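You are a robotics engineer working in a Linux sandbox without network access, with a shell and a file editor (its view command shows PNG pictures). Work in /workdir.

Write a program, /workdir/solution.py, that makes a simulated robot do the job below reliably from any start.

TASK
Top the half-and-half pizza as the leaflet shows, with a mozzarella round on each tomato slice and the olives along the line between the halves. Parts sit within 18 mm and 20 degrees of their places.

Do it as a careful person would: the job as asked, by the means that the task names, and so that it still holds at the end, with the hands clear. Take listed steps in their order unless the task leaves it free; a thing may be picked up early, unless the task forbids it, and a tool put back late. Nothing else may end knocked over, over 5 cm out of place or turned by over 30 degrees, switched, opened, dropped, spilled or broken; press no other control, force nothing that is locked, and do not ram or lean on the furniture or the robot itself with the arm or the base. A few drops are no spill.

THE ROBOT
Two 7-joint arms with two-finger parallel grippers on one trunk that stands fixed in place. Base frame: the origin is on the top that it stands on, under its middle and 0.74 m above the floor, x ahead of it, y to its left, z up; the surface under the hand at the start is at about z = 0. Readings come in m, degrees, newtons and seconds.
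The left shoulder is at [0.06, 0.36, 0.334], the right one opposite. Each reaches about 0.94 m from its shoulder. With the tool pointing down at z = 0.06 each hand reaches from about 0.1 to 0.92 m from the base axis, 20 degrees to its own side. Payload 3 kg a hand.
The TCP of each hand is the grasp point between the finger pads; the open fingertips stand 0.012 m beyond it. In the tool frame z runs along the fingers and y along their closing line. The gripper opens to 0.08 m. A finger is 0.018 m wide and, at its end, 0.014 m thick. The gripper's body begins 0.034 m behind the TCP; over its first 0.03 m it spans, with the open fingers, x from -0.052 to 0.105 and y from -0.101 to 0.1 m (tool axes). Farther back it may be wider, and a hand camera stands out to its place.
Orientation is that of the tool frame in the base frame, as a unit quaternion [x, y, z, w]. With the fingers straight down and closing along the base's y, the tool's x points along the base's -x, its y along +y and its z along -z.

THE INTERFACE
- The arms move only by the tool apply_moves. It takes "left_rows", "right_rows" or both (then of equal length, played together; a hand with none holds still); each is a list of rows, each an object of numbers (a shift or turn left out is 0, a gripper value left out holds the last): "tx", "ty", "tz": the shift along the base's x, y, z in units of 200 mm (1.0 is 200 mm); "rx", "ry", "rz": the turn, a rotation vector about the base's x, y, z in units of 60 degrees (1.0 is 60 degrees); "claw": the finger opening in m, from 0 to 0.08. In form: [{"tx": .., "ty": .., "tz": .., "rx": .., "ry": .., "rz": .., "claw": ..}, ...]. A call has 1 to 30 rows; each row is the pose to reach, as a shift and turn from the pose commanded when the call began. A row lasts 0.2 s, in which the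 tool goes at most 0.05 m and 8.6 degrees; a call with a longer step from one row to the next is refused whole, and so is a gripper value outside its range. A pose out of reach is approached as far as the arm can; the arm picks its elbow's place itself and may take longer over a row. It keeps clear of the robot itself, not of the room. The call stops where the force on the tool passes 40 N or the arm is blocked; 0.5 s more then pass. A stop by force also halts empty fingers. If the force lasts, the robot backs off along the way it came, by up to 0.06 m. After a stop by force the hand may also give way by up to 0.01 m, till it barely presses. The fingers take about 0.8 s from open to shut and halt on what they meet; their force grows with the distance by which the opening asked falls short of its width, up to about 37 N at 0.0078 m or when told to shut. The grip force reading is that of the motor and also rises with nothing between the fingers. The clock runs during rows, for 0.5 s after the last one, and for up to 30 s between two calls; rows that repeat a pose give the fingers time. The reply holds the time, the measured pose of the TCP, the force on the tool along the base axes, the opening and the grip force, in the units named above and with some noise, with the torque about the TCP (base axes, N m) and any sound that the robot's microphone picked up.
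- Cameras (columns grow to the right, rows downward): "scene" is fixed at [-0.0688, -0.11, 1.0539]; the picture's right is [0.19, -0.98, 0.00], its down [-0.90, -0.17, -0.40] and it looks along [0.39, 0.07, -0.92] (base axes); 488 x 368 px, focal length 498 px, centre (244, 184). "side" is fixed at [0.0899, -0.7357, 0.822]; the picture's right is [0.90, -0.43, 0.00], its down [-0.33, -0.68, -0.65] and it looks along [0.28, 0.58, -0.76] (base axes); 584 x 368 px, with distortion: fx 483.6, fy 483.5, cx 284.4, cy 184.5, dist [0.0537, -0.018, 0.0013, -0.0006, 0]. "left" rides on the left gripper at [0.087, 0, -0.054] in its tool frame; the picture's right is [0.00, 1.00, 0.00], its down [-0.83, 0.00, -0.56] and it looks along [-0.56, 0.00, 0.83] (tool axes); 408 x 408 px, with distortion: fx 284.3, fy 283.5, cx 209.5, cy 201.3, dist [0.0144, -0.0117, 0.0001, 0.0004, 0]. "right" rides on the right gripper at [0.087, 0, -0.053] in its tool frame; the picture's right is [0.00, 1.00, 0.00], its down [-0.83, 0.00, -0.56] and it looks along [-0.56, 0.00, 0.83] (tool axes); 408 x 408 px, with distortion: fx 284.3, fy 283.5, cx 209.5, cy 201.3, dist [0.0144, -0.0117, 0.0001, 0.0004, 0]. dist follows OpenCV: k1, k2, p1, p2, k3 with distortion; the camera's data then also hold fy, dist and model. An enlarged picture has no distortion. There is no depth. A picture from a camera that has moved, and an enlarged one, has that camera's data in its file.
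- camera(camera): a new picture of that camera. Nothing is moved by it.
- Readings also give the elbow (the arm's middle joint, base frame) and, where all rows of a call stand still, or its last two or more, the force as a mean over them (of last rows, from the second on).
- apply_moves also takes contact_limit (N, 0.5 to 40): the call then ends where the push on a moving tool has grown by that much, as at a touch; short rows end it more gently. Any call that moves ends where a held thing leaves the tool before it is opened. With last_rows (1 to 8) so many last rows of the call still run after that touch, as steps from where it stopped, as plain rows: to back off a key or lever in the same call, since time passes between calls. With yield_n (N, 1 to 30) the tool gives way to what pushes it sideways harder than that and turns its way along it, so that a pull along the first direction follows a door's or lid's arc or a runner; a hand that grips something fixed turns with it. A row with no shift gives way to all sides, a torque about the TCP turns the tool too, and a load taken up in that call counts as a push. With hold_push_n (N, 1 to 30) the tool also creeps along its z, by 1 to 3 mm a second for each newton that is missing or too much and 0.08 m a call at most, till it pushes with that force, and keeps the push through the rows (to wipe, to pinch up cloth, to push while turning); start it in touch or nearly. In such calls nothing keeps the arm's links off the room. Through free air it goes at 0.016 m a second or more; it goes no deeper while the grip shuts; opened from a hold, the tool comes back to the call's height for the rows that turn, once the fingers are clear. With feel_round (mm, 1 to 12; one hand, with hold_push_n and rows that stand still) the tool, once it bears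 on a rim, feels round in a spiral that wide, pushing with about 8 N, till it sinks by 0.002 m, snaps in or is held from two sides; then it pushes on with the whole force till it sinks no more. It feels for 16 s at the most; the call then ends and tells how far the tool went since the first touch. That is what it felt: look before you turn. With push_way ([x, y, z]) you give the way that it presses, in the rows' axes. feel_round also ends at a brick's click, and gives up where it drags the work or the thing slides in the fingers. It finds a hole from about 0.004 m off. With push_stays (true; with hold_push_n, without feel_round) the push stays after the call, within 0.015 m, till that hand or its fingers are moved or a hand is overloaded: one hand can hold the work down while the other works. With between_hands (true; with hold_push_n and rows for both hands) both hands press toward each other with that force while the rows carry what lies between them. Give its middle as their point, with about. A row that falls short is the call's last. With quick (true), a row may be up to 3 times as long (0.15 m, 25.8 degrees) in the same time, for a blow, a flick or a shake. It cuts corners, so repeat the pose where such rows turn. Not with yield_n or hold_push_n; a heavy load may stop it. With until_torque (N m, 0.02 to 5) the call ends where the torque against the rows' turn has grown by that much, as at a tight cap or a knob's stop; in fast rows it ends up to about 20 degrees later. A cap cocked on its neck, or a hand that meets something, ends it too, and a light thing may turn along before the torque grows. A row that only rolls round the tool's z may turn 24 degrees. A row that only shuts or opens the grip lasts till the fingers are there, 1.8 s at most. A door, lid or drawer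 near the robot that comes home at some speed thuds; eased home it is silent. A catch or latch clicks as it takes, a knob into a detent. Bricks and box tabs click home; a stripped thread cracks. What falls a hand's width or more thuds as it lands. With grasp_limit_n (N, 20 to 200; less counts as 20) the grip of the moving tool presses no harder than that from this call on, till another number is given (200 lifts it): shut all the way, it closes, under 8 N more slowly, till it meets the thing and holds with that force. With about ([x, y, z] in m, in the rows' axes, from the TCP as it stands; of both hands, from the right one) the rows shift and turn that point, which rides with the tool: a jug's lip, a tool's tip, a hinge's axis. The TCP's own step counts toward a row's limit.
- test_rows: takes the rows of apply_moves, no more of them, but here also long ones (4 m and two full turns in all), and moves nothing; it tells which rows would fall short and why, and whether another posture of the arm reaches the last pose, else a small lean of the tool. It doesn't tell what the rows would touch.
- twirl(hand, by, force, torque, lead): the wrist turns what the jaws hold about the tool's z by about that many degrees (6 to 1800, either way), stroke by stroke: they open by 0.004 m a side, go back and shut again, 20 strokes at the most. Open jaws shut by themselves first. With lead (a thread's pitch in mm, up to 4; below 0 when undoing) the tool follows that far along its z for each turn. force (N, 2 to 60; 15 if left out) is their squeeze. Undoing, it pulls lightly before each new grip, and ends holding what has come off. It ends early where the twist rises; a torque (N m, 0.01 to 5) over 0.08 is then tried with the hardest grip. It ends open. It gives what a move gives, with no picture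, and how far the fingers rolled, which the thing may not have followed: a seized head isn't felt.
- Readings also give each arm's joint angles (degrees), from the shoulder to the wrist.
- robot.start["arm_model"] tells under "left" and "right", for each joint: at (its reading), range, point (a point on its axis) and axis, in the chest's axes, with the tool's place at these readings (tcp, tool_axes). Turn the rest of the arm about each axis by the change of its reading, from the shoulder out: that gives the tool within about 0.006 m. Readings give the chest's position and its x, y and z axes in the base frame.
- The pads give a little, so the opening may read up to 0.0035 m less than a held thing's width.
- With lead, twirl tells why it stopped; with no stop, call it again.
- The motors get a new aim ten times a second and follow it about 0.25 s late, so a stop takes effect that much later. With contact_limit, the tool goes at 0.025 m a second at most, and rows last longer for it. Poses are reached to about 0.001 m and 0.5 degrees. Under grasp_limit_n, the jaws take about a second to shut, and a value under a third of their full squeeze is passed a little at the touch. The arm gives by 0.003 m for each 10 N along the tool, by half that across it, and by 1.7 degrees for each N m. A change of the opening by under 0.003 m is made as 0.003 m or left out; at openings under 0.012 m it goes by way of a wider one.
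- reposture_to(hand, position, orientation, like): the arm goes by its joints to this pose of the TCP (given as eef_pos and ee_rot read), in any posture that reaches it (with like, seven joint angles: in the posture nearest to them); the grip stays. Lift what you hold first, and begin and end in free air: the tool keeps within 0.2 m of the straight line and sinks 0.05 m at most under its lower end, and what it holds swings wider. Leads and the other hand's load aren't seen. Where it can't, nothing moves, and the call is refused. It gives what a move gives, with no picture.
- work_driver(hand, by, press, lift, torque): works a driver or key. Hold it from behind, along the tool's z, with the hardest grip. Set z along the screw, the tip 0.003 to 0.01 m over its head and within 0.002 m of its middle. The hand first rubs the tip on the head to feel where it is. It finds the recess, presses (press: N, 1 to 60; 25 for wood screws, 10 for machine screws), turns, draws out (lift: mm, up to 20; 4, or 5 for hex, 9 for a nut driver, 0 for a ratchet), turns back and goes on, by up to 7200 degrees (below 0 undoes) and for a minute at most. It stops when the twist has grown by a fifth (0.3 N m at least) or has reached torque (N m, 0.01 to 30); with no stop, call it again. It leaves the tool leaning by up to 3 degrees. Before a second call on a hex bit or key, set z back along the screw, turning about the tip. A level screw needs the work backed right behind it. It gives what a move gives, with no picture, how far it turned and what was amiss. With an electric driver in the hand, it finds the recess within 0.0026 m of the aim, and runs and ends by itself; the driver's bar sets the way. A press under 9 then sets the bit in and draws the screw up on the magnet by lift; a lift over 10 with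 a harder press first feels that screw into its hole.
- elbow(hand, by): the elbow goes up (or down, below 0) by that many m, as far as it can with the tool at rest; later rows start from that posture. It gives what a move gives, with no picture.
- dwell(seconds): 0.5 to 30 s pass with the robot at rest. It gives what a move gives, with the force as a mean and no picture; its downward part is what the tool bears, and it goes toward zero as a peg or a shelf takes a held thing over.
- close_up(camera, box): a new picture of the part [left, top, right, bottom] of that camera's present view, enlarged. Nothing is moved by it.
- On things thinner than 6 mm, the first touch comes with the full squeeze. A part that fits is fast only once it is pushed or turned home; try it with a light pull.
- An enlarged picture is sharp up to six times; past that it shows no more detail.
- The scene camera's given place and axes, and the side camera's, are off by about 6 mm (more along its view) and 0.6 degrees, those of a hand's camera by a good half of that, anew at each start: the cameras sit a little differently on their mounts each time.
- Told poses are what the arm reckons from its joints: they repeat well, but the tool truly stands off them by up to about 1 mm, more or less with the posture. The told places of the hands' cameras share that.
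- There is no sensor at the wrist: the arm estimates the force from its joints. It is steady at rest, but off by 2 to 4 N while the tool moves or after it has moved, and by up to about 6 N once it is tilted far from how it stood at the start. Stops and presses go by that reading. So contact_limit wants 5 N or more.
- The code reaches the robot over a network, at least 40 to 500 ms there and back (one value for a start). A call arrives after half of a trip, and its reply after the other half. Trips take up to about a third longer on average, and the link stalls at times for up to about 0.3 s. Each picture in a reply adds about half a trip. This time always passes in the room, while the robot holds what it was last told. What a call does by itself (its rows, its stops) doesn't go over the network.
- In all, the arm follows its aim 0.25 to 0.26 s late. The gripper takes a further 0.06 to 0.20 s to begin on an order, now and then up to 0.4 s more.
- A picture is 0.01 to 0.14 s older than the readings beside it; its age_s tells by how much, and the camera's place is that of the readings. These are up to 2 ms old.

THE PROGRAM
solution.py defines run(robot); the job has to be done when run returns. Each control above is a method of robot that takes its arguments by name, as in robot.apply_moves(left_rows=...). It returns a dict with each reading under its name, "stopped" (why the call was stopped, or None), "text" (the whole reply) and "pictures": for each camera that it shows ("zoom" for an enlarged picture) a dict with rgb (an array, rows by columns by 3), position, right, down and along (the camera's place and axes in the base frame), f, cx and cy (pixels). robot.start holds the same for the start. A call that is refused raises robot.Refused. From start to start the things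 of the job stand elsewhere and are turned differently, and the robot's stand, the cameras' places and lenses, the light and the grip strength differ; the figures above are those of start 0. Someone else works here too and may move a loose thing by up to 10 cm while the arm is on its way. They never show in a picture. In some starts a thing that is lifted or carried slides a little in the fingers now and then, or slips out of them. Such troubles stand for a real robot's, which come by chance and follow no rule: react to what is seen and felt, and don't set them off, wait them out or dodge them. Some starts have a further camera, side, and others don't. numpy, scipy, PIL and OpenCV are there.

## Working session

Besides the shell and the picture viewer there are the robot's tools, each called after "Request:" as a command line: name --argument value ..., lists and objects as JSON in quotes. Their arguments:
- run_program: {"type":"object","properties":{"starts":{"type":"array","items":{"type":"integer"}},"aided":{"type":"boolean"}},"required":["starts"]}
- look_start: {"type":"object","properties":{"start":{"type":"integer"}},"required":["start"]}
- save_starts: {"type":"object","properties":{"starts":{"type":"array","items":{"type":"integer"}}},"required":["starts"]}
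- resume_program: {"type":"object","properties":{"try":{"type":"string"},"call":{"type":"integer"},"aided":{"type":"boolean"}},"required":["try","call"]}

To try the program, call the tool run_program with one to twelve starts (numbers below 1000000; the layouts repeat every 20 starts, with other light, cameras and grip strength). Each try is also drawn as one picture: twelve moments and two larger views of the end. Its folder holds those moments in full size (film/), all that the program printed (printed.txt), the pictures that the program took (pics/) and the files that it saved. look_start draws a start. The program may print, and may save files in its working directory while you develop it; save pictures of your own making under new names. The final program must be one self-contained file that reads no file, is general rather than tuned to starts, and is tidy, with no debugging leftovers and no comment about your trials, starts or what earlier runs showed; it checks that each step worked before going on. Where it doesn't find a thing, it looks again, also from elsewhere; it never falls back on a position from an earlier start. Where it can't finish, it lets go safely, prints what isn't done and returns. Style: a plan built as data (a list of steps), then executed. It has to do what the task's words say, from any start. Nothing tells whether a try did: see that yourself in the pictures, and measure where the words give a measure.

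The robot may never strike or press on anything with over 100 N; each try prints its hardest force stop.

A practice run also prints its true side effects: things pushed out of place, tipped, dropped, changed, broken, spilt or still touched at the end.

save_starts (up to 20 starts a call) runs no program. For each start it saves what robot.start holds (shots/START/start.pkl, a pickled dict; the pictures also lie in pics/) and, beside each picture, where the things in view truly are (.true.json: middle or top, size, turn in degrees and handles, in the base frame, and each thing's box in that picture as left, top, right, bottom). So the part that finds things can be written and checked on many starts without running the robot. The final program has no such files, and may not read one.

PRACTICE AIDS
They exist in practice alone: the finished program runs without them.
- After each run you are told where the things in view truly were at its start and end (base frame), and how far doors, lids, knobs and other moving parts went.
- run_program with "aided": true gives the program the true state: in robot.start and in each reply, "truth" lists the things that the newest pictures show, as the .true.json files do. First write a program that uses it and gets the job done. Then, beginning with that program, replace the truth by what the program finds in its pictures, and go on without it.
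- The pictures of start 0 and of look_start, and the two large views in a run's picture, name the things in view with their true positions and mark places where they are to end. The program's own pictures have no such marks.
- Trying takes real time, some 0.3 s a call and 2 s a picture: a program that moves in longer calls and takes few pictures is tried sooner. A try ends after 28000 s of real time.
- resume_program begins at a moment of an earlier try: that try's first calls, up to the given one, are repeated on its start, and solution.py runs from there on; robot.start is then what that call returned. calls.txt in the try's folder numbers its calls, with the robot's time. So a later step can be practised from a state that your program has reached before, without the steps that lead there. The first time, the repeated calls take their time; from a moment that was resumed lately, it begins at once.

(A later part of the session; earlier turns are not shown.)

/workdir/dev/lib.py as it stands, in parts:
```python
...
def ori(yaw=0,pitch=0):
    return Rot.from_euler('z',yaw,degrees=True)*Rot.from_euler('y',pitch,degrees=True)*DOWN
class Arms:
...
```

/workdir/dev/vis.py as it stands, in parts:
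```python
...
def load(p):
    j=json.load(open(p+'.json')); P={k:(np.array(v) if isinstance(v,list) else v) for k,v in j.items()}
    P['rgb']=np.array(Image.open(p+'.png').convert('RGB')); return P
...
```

Request:
run_program --starts '[0,16]' --aided true

```text
start 0: the program ran to its end; ended at 311 s after 254 calls; force stops 0; side effects: meio mushroom broken; meio mushroom broken; meio mushroom broken; meio olive broken; picture: runs/011_start0/film.png
truly, at the start (base frame, m): calabresa slice middle [0.241, 0.284, 0.009], turned -168.0 degrees; calabresa slice middle [0.306, 0.287, 0.009], turned -107.0 degrees; calabresa slice middle [0.366, 0.29, 0.009], turned -92.0 degrees; calabresa slice middle [0.43, 0.295, 0.009], turned -121.0 degrees; mushroom cap middle [0.27, 0.187, 0.012], turned -157.0 degrees; mushroom cap middle [0.342, 0.189, 0.012], turned 16.0 degrees; mushroom cap middle [0.409, 0.192, 0.012], turned 34.0 degrees; tomato slice middle [0.329, -0.437, 0.009], turned 135.0 degrees; tomato slice middle [0.39, -0.434, 0.009], turned -159.0 degrees; tomato slice middle [0.449, -0.433, 0.009], turned -82.0 degrees; tomato slice middle [0.513, -0.434, 0.009], turned -109.0 degrees; mozzarella round middle [0.328, -0.375, 0.01], turned -68.0 degrees; mozzarella round middle [0.391, -0.375, 0.01], turned -149.0 degrees; mozzarella round middle [0.452, -0.375, 0.01], turned 73.0 degrees; mozzarella round middle [0.514, -0.375, 0.01], turned 2.0 degrees; black olive middle [0.358, -0.321, 0.014], turned -131.0 degrees
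truly, at the end (base frame, m): calabresa slice middle [0.241, 0.284, 0.009], turned -168.0 degrees; calabresa slice middle [0.306, 0.286, 0.009], turned -106.0 degrees; calabresa slice middle [0.366, 0.29, 0.009], turned -92.0 degrees; calabresa slice middle [0.43, 0.295, 0.009], turned -121.0 degrees; mushroom cap middle [0.27, 0.186, 0.012], turned -158.0 degrees; mushroom cap middle [0.342, 0.189, 0.012], turned 16.0 degrees; mushroom cap middle [0.41, 0.191, 0.012], turned 34.0 degrees; tomato slice middle [0.329, -0.437, 0.009], turned 135.0 degrees; tomato slice middle [0.388, -0.433, 0.009], turned -153.0 degrees; tomato slice middle [0.448, -0.433, 0.009], turned -77.0 degrees; tomato slice middle [0.511, -0.434, 0.009], turned -101.0 degrees; mozzarella round middle [0.327, -0.374, 0.01], turned -68.0 degrees; mozzarella round middle [0.391, -0.374, 0.01], turned -149.0 degrees; mozzarella round middle [0.45, -0.375, 0.01], turned 78.0 degrees; mozzarella round middle [0.524, -0.346, 0.01], turned 4.0 degrees; black olive middle [0.358, -0.321, 0.014], turned -131.0 degrees
cala a: (44.0) [40 40.0/40.0 0.1/0.0N] (44.0) [39 39.3/39.3 0.3/0.8N] (44.2) [38 37.0/37.7 17.7/1.2N] (43.7) [40 39.8/39.8 0.0/0.1N] (43.7) [39 39.0/39.0 0.5/0.4N]
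cala b: (43.0) [40 40.0/40.0 0.4/0.0N] [37 37.2/37.2 0.9/1.1N] (44.2) [40 40.3/40.3 0.0/0.0N] (44.2) [39 40.0/40.0 0.0/0.1N]
cala c: (42.0) [39 39.5/39.5 1.0/0.9N] (44.5) (41.5) [38 36.5/36.5 2.0/1.6N] (43.5) [40 39.5/39.5 0.1/0.1N] (43.5) [39 39.0/39.0 1.0/1.1N]
mush a: (33.0) [29 29.0/29.0 0.6/0.2N] (33.0) [28 28.3/28.3 1.3/1.5N] (33.3) [27 26.7/27.2 10.0/0.0N] (33.3) [29 29.3/29.3 0.1/0.0N] (33.3) [28 28.3/28.3 0.0/0.2N]
mush b: (32.3) [29 29.3/29.3 0.0/0.1N] [26! 21.0/26.0 16.2/0.0N] (33.0) [29 29.0/29.0 0.1/0.0N] (33.0) [28 28.0/28.0 0.1/0.0N]
mush c: (31.0) [28 28.3/28.3 0.7/0.8N] (33.3) (30.2) [27! 21.7/27.2 16.6/0.0N] (33.3) [29 29.3/29.3 0.0/0.0N] (33.3) [28 28.3/28.3 0.0/0.0N]
toma a: (50.0) [46 46.0/46.0 0.0/0.0N] (50.0) [45 45.2/45.2 0.1/1.0N] (50.3) [44 39.3/44.2 17.5/0.8N] (50.3) [46 46.2/46.2 0.0/0.0N] (50.3) [45 45.2/45.2 0.0/0.0N]
toma b: (49.3) [46 46.2/46.2 0.1/0.0N] [43! 40.3/42.5 2.4/0.4N] (50.0) [46 46.0/46.0 0.1/0.0N] (50.0) [45 45.0/45.0 0.1/0.0N]
toma c: (48.0) [45 45.5/45.5 1.6/0.9N] (50.5) (47.5) [44 42.8/42.5 2.7/1.3N] (50.5) [46 46.5/46.5 0.0/0.1N] (50.5) [45 45.5/45.5 0.1/0.0N]
toma d: (49.5) [44.5 44.5/44.5 1.0/0.5N] (49.5) [43 43.0/43.0 1.3/1.6N] (50.0) [46 46.0/46.0 0.0/0.1N] (50.0) [45 45.0/45.0 0.7/0.1N]
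mozz a: (34.0) [30 30.0/30.0 0.0/0.1N] (34.0) [29 29.3/29.3 1.6/0.6N] (34.3) [28 27.5/27.5 5.2/5.2N] (33.5) [30 29.5/29.5 0.1/0.2N] (33.5) [29 29.0/29.0 1.3/1.4N]
mozz b: (33.0) [30 30.0/30.0 0.1/0.0N] [27 28.0/28.0 3.6/4.2N] (34.0) [30 30.0/30.0 0.1/0.0N] (34.0) [29 29.3/29.3 1.0/1.6N]
mozz c: (32.3) [29 28.0/28.0 5.3/5.1N] (34.0) (31.0) [28 28.5/28.5 2.6/2.5N] (33.5) [30 29.7/29.7 0.0/0.4N] (33.8) [29 29.0/29.0 1.4/1.8N]
mozz d: (34.0) [28.5 28.8/28.8 2.9/2.5N] (33.8) [27 28.0/28.0 4.8/5.3N] (34.0) [30 30.0/30.0 0.0/0.2N] (34.0) [29 28.0/28.0 4.9/5.3N]
blac c: (22.0) [19 19.5/19.5 1.0/1.4N] (24.5) (21.5) [18! 14.3/17.5 20.8/0.1N] (23.5) [20 19.5/19.5 0.1/0.0N] (23.5) [19 18.5/18.5 0.0/0.1N]

start 16: the program ran to its end; ended at 292 s after 254 calls; force stops 1, the hardest at 40 N; side effects: meio mushroom broken; meio mushroom broken; meio olive broken; picture: runs/011_start16/film.png
truly, at the start (base frame, m): calabresa slice middle [0.326, 0.36, 0.009], turned -179.0 degrees; calabresa slice middle [0.39, 0.351, 0.009], turned -119.0 degrees; calabresa slice middle [0.449, 0.341, 0.009], turned -104.0 degrees; calabresa slice middle [0.513, 0.333, 0.009], turned -133.0 degrees; mushroom cap middle [0.335, 0.26, 0.012], turned -169.0 degrees; mushroom cap middle [0.406, 0.247, 0.012], turned 4.0 degrees; mushroom cap middle [0.472, 0.236, 0.012], turned 22.0 degrees; tomato slice middle [0.313, -0.401, 0.009], turned 137.0 degrees; tomato slice middle [0.374, -0.396, 0.009], turned -157.0 degrees; tomato slice middle [0.433, -0.393, 0.009], turned -80.0 degrees; tomato slice middle [0.496, -0.392, 0.009], turned -107.0 degrees; mozzarella round middle [0.309, -0.339, 0.01], turned -65.0 degrees; mozzarella round middle [0.372, -0.337, 0.01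], turned -147.0 degrees; mozzarella round middle [0.433, -0.335, 0.01], turned 75.0 degrees; mozzarella round middle [0.496, -0.332, 0.01], turned 4.0 degrees; black olive middle [0.338, -0.284, 0.014], turned -129.0 degrees
truly, at the end (base frame, m): calabresa slice middle [0.326, 0.36, 0.009], turned -179.0 degrees; calabresa slice middle [0.39, 0.351, 0.009], turned -119.0 degrees; calabresa slice middle [0.449, 0.341, 0.009], turned -103.0 degrees; calabresa slice middle [0.512, 0.333, 0.009], turned -128.0 degrees; mushroom cap middle [0.335, 0.26, 0.012], turned -168.0 degrees; mushroom cap middle [0.406, 0.247, 0.012], turned 4.0 degrees; mushroom cap middle [0.472, 0.236, 0.012], turned 22.0 degrees; tomato slice middle [0.313, -0.401, 0.009], turned 136.0 degrees; tomato slice middle [0.374, -0.396, 0.009], turned -155.0 degrees; tomato slice middle [0.433, -0.393, 0.009], turned -79.0 degrees; tomato slice middle [0.497, -0.392, 0.009], turned -106.0 degrees; mozzarella round middle [0.309, -0.339, 0.01], turned -66.0 degrees; mozzarella round middle [0.387, -0.314, 0.009], turned -148.0 degrees; mozzarella round middle [0.433, -0.336, 0.01], turned 75.0 degrees; mozzarella round middle [0.496, -0.332, 0.01], turned 4.0 degrees; black olive middle [0.338, -0.283, 0.014], turned -128.0 degrees
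cala a: (44.1) [40 39.9/39.9 0.0/0.2N] (44.1) [39 39.5/39.5 1.6/1.0N] (44.3) [38 34.4/38.4 18.2/0.4N] (43.7) [40 39.7/39.7 0.1/0.1N] (43.7) [39 39.1/39.1 1.9/1.1N]
cala b: (43.0) [40 39.9/39.9 0.0/0.0N] [37 37.4/37.4 1.3/1.5N] (44.3) [40 40.3/40.3 0.1/0.0N] (44.3) [39 39.5/39.5 0.1/0.1N]
cala c: (42.4) [39 37.6/40.1 2.2/0.1N] (44.1) (41.2) [38! 35.7/38.2 3.5/6.2N] (43.9) [40 39.9/39.9 0.2/0.5N] (43.9) [39 39.1/39.1 0.4/1.2N]
mush a: (33.2) [29 29.2/29.2 0.0/0.2N] (33.2) [28 28.3/28.3 1.0/0.9N] (33.4) [27! 27.1/27.3 1.2/0.1N] (33.2) [29 29.2/29.2 0.0/0.1N] (33.2) [28 28.1/28.1 0.1/0.1N]
mush b: (32.1) [29 29.2/29.2 0.0/0.0N] [26 27.1/27.1 5.1/5.2N] (33.2) [29 29.2/29.2 0.1/0.2N] (33.2) [28 25.2/27.9 19.3/0.0N]
mush c: (30.9) [28 28.3/28.3 0.7/0.9N] (33.4) (30.2) [27 27.1/27.1 0.0/0.1N] (33.2) [29 29.2/29.2 0.0/0.0N] (33.2) [28 28.1/28.1 0.1/0.0N]
toma a: (50.0) [46 46.0/46.0 0.0/0.1N] (50.0) [45 45.4/45.4 0.5/1.5N] (50.4) [44 42.6/42.6 1.2/1.2N] (49.8) [46 45.8/45.8 0.1/0.0N] (49.8) [45 45.1/45.1 1.5/1.4N]
toma b: (49.1) [46 46.2/46.2 0.0/0.1N] [43! 40.5/43.7 3.2/3.3N] (50.2) [46 46.2/46.2 0.2/0.2N] (50.2) [45 45.1/45.1 0.2/0.3N]
toma c: (48.3) [45 45.1/45.1 0.3/0.0N] (50.2) (47.3) [44 42.4/42.4 0.9/0.9N] (50.4) [46 46.4/46.4 0.0/0.0N] (50.4) [45 45.4/45.4 0.0/0.0N]
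toma d: (49.3) [44.5 44.5/44.5 1.0/0.4N] (49.6) [43 43.3/42.8 1.6/1.4N] (50.0) [46 46.0/46.0 0.1/0.1N] (50.0) [45 45.1/45.1 0.4/0.7N]
mozz a: (34.0) [30 30.0/30.0 0.1/0.1N] (34.0) [29 28.1/28.1 4.8/4.8N] (34.0) [28 28.8/29.0 1.9/1.7N] (33.8) [30 29.8/29.8 0.0/0.0N] (33.8) [29 29.2/29.4 0.8/1.2N]
mozz b: (33.4) [30 30.2/30.2 0.0/0.1N] [27 28.3/28.3 3.0/3.6N] (34.2) [30 30.2/30.2 0.0/0.1N] (34.2) [29 29.4/29.4 0.1/0.4N]
mozz c: (32.3) [29 30.0/30.0 2.2/2.2N] (34.2) (31.5) [28 28.3/28.3 0.0/0.0N] (34.4) [30 30.4/30.4 0.3/0.1N] (34.4) [29 29.4/29.4 0.1/0.1N]
mozz d: (33.4) [28.5 29.2/29.2 2.5/2.3N] (34.0) [27 28.6/28.6 3.7/4.3N] (33.6) [30 29.6/29.6 0.8/0.4N] (33.6) [29 29.4/29.4 1.6/1.8N]
blac c: (22.3) [19 18.5/18.5 5.1/5.4N] (24.4) (21.4) [18! 14.5/17.8 22.2/0.1N] (23.7) [20 19.7/19.7 0.0/0.0N] (23.7) [19 18.9/18.9 0.1/0.0N]
```

```bash
cd /workdir; cat dev/lib.py > solution.py; cat >> solution.py <<'E'
def run(robot):
    A=Arms(robot)
    T=robot.start['truth']
    A.go(left=([0.45,0.33,0.2],ori(0,0)),right=([0.45,-0.36,0.2],ori(0,0)))
    rng=np.random.default_rng(1); log=[]
    for name,h,w,up,ks in [('calabresa slice','left',40,0.0015,2),('mushroom cap','left',29,0.0015,3),('tomato slice','right',46,0.0015,2),('mozzarella round','right',30,0.002,2),('black olive','right',20,0.004,1)]:
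      for k in range(ks):
        R=ori(0)
        def go(xy,z,**k): return A.go(**{h:([xy[0],xy[1],z],R)},**k)
        p=np.array(sorted([t for t in T if t['name']==name],key=lambda t:-t['centre'][0])[k]['centre'])
        go(p,0.04,claw=(w+8)/1000,extra=1)
        c=[np.array(t['centre']) for t in robot.camera(camera=h)['truth'] if t['name']==name]; p=min(c,key=lambda c:np.linalg.norm(c-p))
        go(p,0.04)
        z=0.004+0.012+up
        go(p,z,step=0.01,extra=1)
        for i in range(16):
            d=rng.choice([0.3,0.5,0.6,0.7,0.8,0.9]) ; o=rng.choice([3,4,6]); e=rng.choice([0,0.0015,-0.0015])
            r=go(p,z,claw=(w+o)/1000); 
            q=p+[0,e,0]; r=go(q,z); w0=r[h+'_gripper_width']*1000
            r=go(q,z,claw=(w-d)/1000); a=(r[h+'_gripper_width']*1000-w,r[h+'_grip_force'],bool(r['stopped']))
            r=go(q,z+0.012); b=(r[h+'_gripper_width']*1000-w,r[h+'_grip_force'],bool(r['stopped']))
            held=None
            if i%4==0:
                c=[np.array(t['centre']) for t in robot.camera(camera=h)['truth'] if t['name']==name]; c=min(c,key=lambda c:np.linalg.norm(c-p)); held=round((c[2]-p[2])*1000)
            go(p,z)
            log.append((name[:4],k,d,o,e,w0-w,a,b,held))
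        go(p,z,claw=(w+6)/1000)
        go(p,0.05,step=0.02)
    pickle.dump(log,open('log.pkl','wb'))
E
```

```text
(no output)
```

Request:
run_program --starts '[16]' --aided true

```text
start 16: the program ran to its end; ended at 807 s after 901 calls; force stops 27, the hardest at 40 N; side effects: none; picture: runs/012_start16/film.png
truly, at the start (base frame, m): calabresa slice middle [0.326, 0.36, 0.009], turned -179.0 degrees; calabresa slice middle [0.39, 0.351, 0.009], turned -119.0 degrees; calabresa slice middle [0.449, 0.341, 0.009], turned -104.0 degrees; calabresa slice middle [0.513, 0.333, 0.009], turned -133.0 degrees; mushroom cap middle [0.335, 0.26, 0.012], turned -169.0 degrees; mushroom cap middle [0.406, 0.247, 0.012], turned 4.0 degrees; mushroom cap middle [0.472, 0.236, 0.012], turned 22.0 degrees; tomato slice middle [0.313, -0.401, 0.009], turned 137.0 degrees; tomato slice middle [0.374, -0.396, 0.009], turned -157.0 degrees; tomato slice middle [0.433, -0.393, 0.009], turned -80.0 degrees; tomato slice middle [0.496, -0.392, 0.009], turned -107.0 degrees; mozzarella round middle [0.309, -0.339, 0.01], turned -65.0 degrees; mozzarella round middle [0.372, -0.337, 0.01], turned -147.0 degrees; mozzarella round middle [0.433, -0.335, 0.01], turned 75.0 degrees; mozzarella round middle [0.496, -0.332, 0.01], turned 4.0 degrees; black olive middle [0.338, -0.284, 0.014], turned -129.0 degrees
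truly, at the end (base frame, m): calabresa slice middle [0.327, 0.358, 0.009], turned -180.0 degrees; calabresa slice middle [0.391, 0.348, 0.009], turned -119.0 degrees; calabresa slice middle [0.448, 0.329, 0.008], turned -103.0 degrees; calabresa slice middle [0.515, 0.345, 0.024], turned -180.0 degrees; mushroom cap middle [0.334, 0.259, 0.012], turned -165.0 degrees; mushroom cap middle [0.407, 0.245, 0.012], turned 15.0 degrees; mushroom cap middle [0.472, 0.234, 0.012], turned 15.0 degrees; tomato slice middle [0.313, -0.401, 0.009], turned 137.0 degrees; tomato slice middle [0.375, -0.396, 0.009], turned -157.0 degrees; tomato slice middle [0.437, -0.395, 0.008], turned -78.0 degrees; tomato slice middle [0.499, -0.392, 0.007], turned -103.0 degrees; mozzarella round middle [0.31, -0.339, 0.01], turned -65.0 degrees; mozzarella round middle [0.373, -0.337, 0.01], turned -147.0 degrees; mozzarella round middle [0.435, -0.333, 0.009], turned 77.0 degrees; mozzarella round middle [0.498, -0.332, 0.009], turned 0.0 degrees; black olive middle [0.337, -0.284, 0.014], turned -112.0 degrees
```

```bash
cd /workdir; python3 -c "
import pickle,glob
L=pickle.load(open(glob.glob('runs/012_start16/**/log.pkl',recursive=True)[0],'rb'))
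import itertools
for (n,k),g in itertools.groupby(L,key=lambda l:l[:2]):
    print(n,k,' | '.join('%.1f %.1f>%.1f%s %.1fN%s%s'%(d,w0,a[0],'!' if a[2] else '',a[1],(' >%.1f%s'%(b[0],'!' if b[2] else '') if abs(a[0]-b[0])>0.25 or b[2] else ''),'' if h is None else ' h%d'%h) for _,_,d,o,e,w0,a,b,h in g))
"
```

```text
cala 0 0.6 4.1>-0.5 1.4N h11 | 0.9 3.5>-0.5 0.2N | 0.8 6.4>-0.5 0.1N | 0.5 6.4>-0.5 0.1N | 0.5 6.4>-0.5 0.1N h0 | 0.6 4.3>-0.5 0.1N | 0.3 3.9>-0.1 0.7N | 0.8 5.8>-1.4 0.1N | 0.8 2.6>-1.4 0.0N h15 | 0.8 2.6>-1.4 0.1N | 0.3 3.7>-0.3 0.0N | 0.3 3.7>-0.3 0.1N | 0.9 2.6>-1.4 0.1N h15 | 0.5 2.6>-0.3 0.0N | 0.3 2.6>-0.3 0.1N | 0.6 2.6>-0.3 0.1N
cala 1 0.8 5.8>-0.9 0.8N h11 | 0.8 3.0>-0.9 0.3N | 0.9 3.0>-0.9 0.1N | 0.3 3.0>-0.1 0.0N | 0.6 4.1>-0.9 0.1N h0 | 0.3 4.1>-0.1 0.0N | 0.6 6.0>-0.9 0.0N | 0.7 6.0>-0.9 0.0N | 0.6 3.0>-0.9 0.0N h0 | 0.7 6.0>-0.9 0.1N | 0.6 3.0>-0.9 0.1N | 0.7 6.2>-0.9 0.0N | 0.5 4.1>-0.9 0.1N h15 | 0.5 4.1>-0.9 0.0N | 0.7 4.1>-0.9 0.0N | 0.7 6.2>-0.9 0.1N
mush 0 0.3 3.1>0.2 0.1N h0 | 0.8 3.1>-0.7 0.6N | 0.8 6.5>-0.4 0.6N | 0.5 4.6>-0.4 0.1N | 0.6 3.5>-0.4 0.0N h0 | 0.3 3.5>-0.4 0.0N | 0.8 6.5>-0.4 0.0N | 0.9 3.5>-0.4 0.1N | 0.7 3.5>-0.4 0.2N h0 | 0.3 6.5>-0.4 0.1N | 0.5 6.5>-0.4 0.0N | 0.9 6.5>-0.4 0.0N | 0.6 3.5>-0.4 0.0N h0 | 0.7 6.5>-0.4 0.1N | 0.9 6.5>-0.4 0.0N | 0.3 3.5>-0.4 0.0N
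mush 1 0.6 6.5>-0.2 1.0N h12 | 0.6 3.8>0.0 0.3N | 0.9 2.9>-0.7 1.0N | 0.8 4.4>-0.4 0.7N | 0.9 5.4>-1.9 4.4N h11 | 0.9 3.1>-0.7 0.6N | 0.5 3.3>-0.4 0.6N | 0.8 5.7>-1.9 3.7N | 0.9 6.1>-0.7 1.2N h12 | 0.3 6.3>-0.4 0.5N | 0.6 2.5>-0.4 0.3N | 0.6 5.7>-0.4 0.1N | 0.3 5.7>-0.4 0.0N h0 | 0.5 3.5>-0.4 0.0N | 0.7 2.5>-0.4 0.0N | 0.5 3.5>-0.4 0.0N
mush 2 0.7 2.5>-0.4 0.1N h0 | 0.7 5.7>-0.4 0.1N | 0.3 5.7>-0.4 0.1N | 0.7 2.5>-0.4 0.0N | 0.9 5.7>-1.1 0.7N h11 | 0.7 2.9>-1.1 0.4N | 0.5 4.0>-1.1 0.1N | 0.7 6.1>-1.1 0.1N | 0.8 6.1>-1.1 0.1N h0 | 0.5 2.9>-1.1 0.1N | 0.5 2.9>-1.1 0.1N | 0.5 6.1>-1.1 0.0N | 0.5 6.1>-1.1 0.0N h0 | 0.3 2.9>0.0 0.0N | 0.3 4.0>0.0 0.1N | 0.7 4.0>-1.1 0.1N
toma 0 0.5 4.0>0.0 0.0N h0 | 0.9 6.1>-1.1 0.0N | 0.7 4.0>-1.1 0.1N | 0.6 4.0>-1.1 0.1N | 0.3 2.9>0.0 0.0N h-2 | 0.5 4.0>0.0 0.1N | 0.5 2.9>0.0 0.0N | 0.5 5.9>0.0 0.1N | 0.3 5.9>0.0 0.0N h-2 | 0.8 2.9>-1.1 0.1N | 0.8 5.9>-1.1 0.1N | 0.7 4.0>-1.1 0.0N | 0.9 5.9>-1.1 0.1N h-2 | 0.7 4.0>-1.1 0.0N | 0.3 4.0>0.0 0.0N | 0.5 2.9>0.0 0.0N
toma 1 0.9 4.0>-0.6 1.7N h12 | 0.8 6.3>-0.6 0.2N | 0.9 6.3>-0.6 0.1N | 0.7 6.3>-0.6 0.0N | 0.3 6.3>-0.6 0.0N h0 | 0.6 6.3>-0.6 0.0N | 0.7 6.3>-0.6 0.1N | 0.3 6.3>-0.6 0.1N | 0.8 3.3>-0.6 0.0N h-1 | 0.6 6.3>-0.6 0.1N | 0.3 6.3>-0.6 0.1N | 0.6 6.3>-0.6 0.1N | 0.3 4.4>-0.6 0.0N h-1 | 0.8 4.6>0.0 0.5N >-0.4 | 0.7 2.5>-0.4 0.1N | 0.6 5.7>-0.4 0.0N
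mozz 0 0.9 2.5>-1.9 4.6N h12 | 0.9 6.1>-0.6 0.7N | 0.8 3.6>-0.6 0.2N | 0.7 3.6>-0.6 0.0N | 0.6 3.6>-0.6 0.2N h0 | 0.7 2.5>-0.6 0.0N | 0.5 4.4>-0.6 0.0N | 0.9 6.5>-0.6 0.1N | 0.7 6.5>-0.6 0.1N h0 | 0.6 6.5>-0.6 0.0N | 0.6 6.5>-0.6 0.0N | 0.3 6.5>-0.6 0.0N | 0.6 6.5>-0.6 0.0N h0 | 0.5 2.5>-0.6 0.0N | 0.5 4.4>-0.6 0.1N | 0.8 6.5>-0.6 0.0N
mozz 1 0.6 3.6>-0.6 0.0N h0 | 0.8 3.6>-0.6 0.1N | 0.3 3.6>-0.6 0.1N | 0.6 5.5>-0.6 0.0N | 0.8 2.5>-0.6 0.0N h0 | 0.5 2.5>-0.6 0.1N | 0.3 3.6>-0.6 0.0N | 0.8 3.6>-0.6 0.1N | 0.5 5.5>-0.6 0.1N h-1 | 0.8 2.5>-0.6 0.1N | 0.5 2.5>-0.6 0.1N | 0.8 5.5>-0.6 0.1N | 0.7 2.5>-0.6 0.0N h-1 | 0.9 3.6>-0.6 0.0N | 0.7 5.5>-0.6 0.0N | 0.7 5.5>-0.6 0.0N
blac 0 0.7 2.5>-0.3 0.6N h12 | 0.5 3.7>-0.3 0.5N | 0.6 3.7>-0.3 0.2N | 0.3 2.9>-0.3 0.1N | 0.8 2.9>-0.9 1.0N h12 | 0.7 6.0>-0.9 0.3N | 0.8 6.2>-0.9 0.0N | 0.5 4.1>-0.9 0.1N | 0.3 3.1>-0.9 0.0N h0 | 0.5 6.2>-0.9 0.1N | 0.7 4.1>-0.9 0.0N | 0.6 6.2>-0.9 0.1N | 0.5 6.2>-0.9 0.0N h0 | 0.8 4.1>-0.9 0.1N | 0.7 6.2>-0.9 0.2N | 0.9 6.2>-0.9 0.1N
```

```bash
cd /workdir; ls; ls dev runs; cat solution.py; cat dev/lib.py dev/vis.py dev/coarse.py dev/mont.py
```

```text
dev
pics
runs
shots
solution.py
start0
dev:
cal0.pkl
calib_test.py
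coarse.py
leaf_rect.png
leafcmp.py
lib.py
m1.png
m2.png
mont.py
reg.py
vis.py

runs:
002_start1
003_start0
004_start0
004_start1
004_start2
004_start3
004_start4
004_start5
004_start6
004_start7
004_start8
004_start9
005_start0
006_start0
007_start0
008_start0
009_start18
010_start16
011_start0
011_start16
012_start16
import numpy as np, cv2, pickle
from scipy.spatial.transform import Rotation as Rot
DOWN=Rot.from_quat([0,1,0,0])
def ori(yaw=0,pitch=0):
    return Rot.from_euler('z',yaw,degrees=True)*Rot.from_euler('y',pitch,degrees=True)*DOWN
class Arms:
    def __init__(s,robot):
        s.r=robot; s.last=robot.start
        s.cmd={h:(np.array(robot.start[h+'_eef_pos']),Rot.from_quat(robot.start[h+'_ee_rot'])) for h in('left','right')}
    def go(s,step=0.04,extra=0,claw=None,kw={},**t):
        n=1
        D={}
        for h,(p,R) in t.items():
            d=np.array(p)-s.cmd[h][0]; w=(R*s.cmd[h][1].inv()).as_rotvec(degrees=True)
            D[h]=(d,w)
            n=max(n,int(np.ceil(np.linalg.norm(d)/step)),int(np.ceil(np.linalg.norm(w)/8)))
        a={}
        for h,(d,w) in D.items():
            rows=[]
            for i in list(range(1,n+1))+[n]*extra:
                f=i/n
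                r=dict(zip(('tx','ty','tz','rx','ry','rz'),map(float,np.r_[d*f/.2,w*f/60])))
                if claw is not None: r['claw']=claw
                rows.append(r)
            a[h+'_rows']=rows
        s.last=s.r.apply_moves(**a,**kw)
        for h in t:
            s.cmd[h]=(np.array(t[h][0],float),t[h][1])
            if s.last['stopped'] or any('reach' in k for k in s.last):
                [print('ABN',v) for k,v in s.last.items() if 'reach' in k]; s.cmd[h]=(np.array(s.last[h+'_eef_pos']),Rot.from_quat(s.last[h+'_ee_rot']))
        return s.last
def run(robot):
    A=Arms(robot)
    T=robot.start['truth']
    A.go(left=([0.45,0.33,0.2],ori(0,0)),right=([0.45,-0.36,0.2],ori(0,0)))
    rng=np.random.default_rng(1); log=[]
    for name,h,w,up,ks in [('calabresa slice','left',40,0.0015,2),('mushroom cap','left',29,0.0015,3),('tomato slice','right',46,0.0015,2),('mozzarella round','right',30,0.002,2),('black olive','right',20,0.004,1)]:
      for k in range(ks):
        R=ori(0)
        def go(xy,z,**k): return A.go(**{h:([xy[0],xy[1],z],R)},**k)
        p=np.array(sorted([t for t in T if t['name']==name],key=lambda t:-t['centre'][0])[k]['centre'])
        go(p,0.04,claw=(w+8)/1000,extra=1)
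        c=[np.array(t['centre']) for t in robot.camera(camera=h)['truth'] if t['name']==name]; p=min(c,key=lambda c:np.linalg.norm(c-p))
        go(p,0.04)
        z=0.004+0.012+up
        go(p,z,step=0.01,extra=1)
        for i in range(16):
            d=rng.choice([0.3,0.5,0.6,0.7,0.8,0.9]) ; o=rng.choice([3,4,6]); e=rng.choice([0,0.0015,-0.0015])
            r=go(p,z,claw=(w+o)/1000); 
            q=p+[0,e,0]; r=go(q,z); w0=r[h+'_gripper_width']*1000
            r=go(q,z,claw=(w-d)/1000); a=(r[h+'_gripper_width']*1000-w,r[h+'_grip_force'],bool(r['stopped']))
            r=go(q,z+0.012); b=(r[h+'_gripper_width']*1000-w,r[h+'_grip_force'],bool(r['stopped']))
            held=None
            if i%4==0:
                c=[np.array(t['centre']) for t in robot.camera(camera=h)['truth'] if t['name']==name]; c=min(c,key=lambda c:np.linalg.norm(c-p)); held=round((c[2]-p[2])*1000)
            go(p,z)
            log.append((name[:4],k,d,o,e,w0-w,a,b,held))
        go(p,z,claw=(w+6)/1000)
        go(p,0.05,step=0.02)
    pickle.dump(log,open('log.pkl','wb'))
import numpy as np, cv2, pickle
from scipy.spatial.transform import Rotation as Rot
DOWN=Rot.from_quat([0,1,0,0])
def ori(yaw=0,pitch=0):
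    return Rot.from_euler('z',yaw,degrees=True)*Rot.from_euler('y',pitch,degrees=True)*DOWN
class Arms:
    def __init__(s,robot):
        s.r=robot; s.last=robot.start
        s.cmd={h:(np.array(robot.start[h+'_eef_pos']),Rot.from_quat(robot.start[h+'_ee_rot'])) for h in('left','right')}
    def go(s,step=0.04,extra=0,claw=None,kw={},**t):
        n=1
        D={}
        for h,(p,R) in t.items():
            d=np.array(p)-s.cmd[h][0]; w=(R*s.cmd[h][1].inv()).as_rotvec(degrees=True)
            D[h]=(d,w)
            n=max(n,int(np.ceil(np.linalg.norm(d)/step)),int(np.ceil(np.linalg.norm(w)/8)))
        a={}
        for h,(d,w) in D.items():
            rows=[]
            for i in list(range(1,n+1))+[n]*extra:
                f=i/n
                r=dict(zip(('tx','ty','tz','rx','ry','rz'),map(float,np.r_[d*f/.2,w*f/60])))
                if claw is not None: r['claw']=claw
                rows.append(r)
            a[h+'_rows']=rows
        s.last=s.r.apply_moves(**a,**kw)
        for h in t:
            s.cmd[h]=(np.array(t[h][0],float),t[h][1])
            if s.last['stopped'] or any('reach' in k for k in s.last):
                [print('ABN',v) for k,v in s.last.items() if 'reach' in k]; s.cmd[h]=(np.array(s.last[h+'_eef_pos']),Rot.from_quat(s.last[h+'_ee_rot']))
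        return s.last
import numpy as np, cv2, pickle, json
from PIL import Image
def load(p):
    j=json.load(open(p+'.json')); P={k:(np.array(v) if isinstance(v,list) else v) for k,v in j.items()}
    P['rgb']=np.array(Image.open(p+'.png').convert('RGB')); return P
def project(P,X):
    d=X-P['position']; z=d@P['along']; z=np.where(z<1e-3,np.nan,z)
    x=d@P['right']/z; y=d@P['down']/z
    if 'dist' in P:
        k1,k2,p1,p2,k3=P['dist']; r2=x*x+y*y; r2=np.where(r2>1.5,np.nan,r2); g=1+r2*(k1+r2*(k2+r2*k3))
        x,y=x*g+2*p1*x*y+p2*(r2+2*x*x), y*g+p1*(r2+2*y*y)+2*p2*x*y
    return np.stack([P['cx']+P['f']*x,P['cy']+P.get('fy',P['f'])*y],-1)
def ortho(P,c,half,res,z):
    hx,hy=(half,half) if np.isscalar(half) else half
    xs=c[0]+np.arange(hx,-hx,-res); ys=c[1]+np.arange(hy,-hy,-res)
    X=np.stack(np.broadcast_arrays(xs[:,None],ys[None,:],z),-1)
    uv=np.nan_to_num(project(P,X),nan=-10).astype(np.float32)-0.5
    return cv2.remap(P['rgb'],uv[...,0],uv[...,1],cv2.INTER_LINEAR),xs,ys
def coarse_pizza(P):
    res=0.004
    im,xs,ys=ortho(P,(0.4,0.0),(0.35,0.6),res,0.02)
    im=im.astype(np.float32); ok=im.sum(-1)>0
    g=np.median(im[ok],0); n=im/g
    s=n.sum(-1)+0.05
    red=np.clip((n[...,0]-n[...,1])/s/0.35,0,1); yel=np.clip((n[...,1]-n[...,2])/s/0.08,0,1)*(1-red)
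    k=np.arange(30,-31,-1)*res; X,Y=np.meshgrid(k,k,indexing='ij'); disc=np.hypot(X,Y)<0.115
    best=None
    for a in np.radians(np.arange(0,360,10)):
        side=-X*np.sin(a)+Y*np.cos(a)>0
        sc=(cv2.filter2D(red,-1,(disc&side).astype(np.float32))+cv2.filter2D(yel,-1,(disc&~side).astype(np.float32)))/disc.sum()
        i,j=np.unravel_index(sc.argmax(),sc.shape)
        if best is None or sc[i,j]>best[0]: best=(sc[i,j],xs[i],ys[j],a)
    return best
import sys
from PIL import Image, ImageDraw
def mont(files,out,cols,scale=1,labels=None):
    ims=[Image.open(f).convert('RGB') if isinstance(f,str) else Image.fromarray(f) for f in files]
    w=max(i.width for i in ims);h=max(i.height for i in ims)
    w=int(w*scale);h=int(h*scale)
    rows=(len(ims)+cols-1)//cols
    M=Image.new('RGB',(w*cols,h*rows))
    for k,i in enumerate(ims):
        i=i.resize((int(i.width*scale),int(i.height*scale)),Image.LANCZOS)
        if labels: ImageDraw.Draw(i).text((2,2),str(labels[k]),fill=(255,255,0))
        M.paste(i,((k%cols)*w,(k//cols)*h))
    M.save(out)
```

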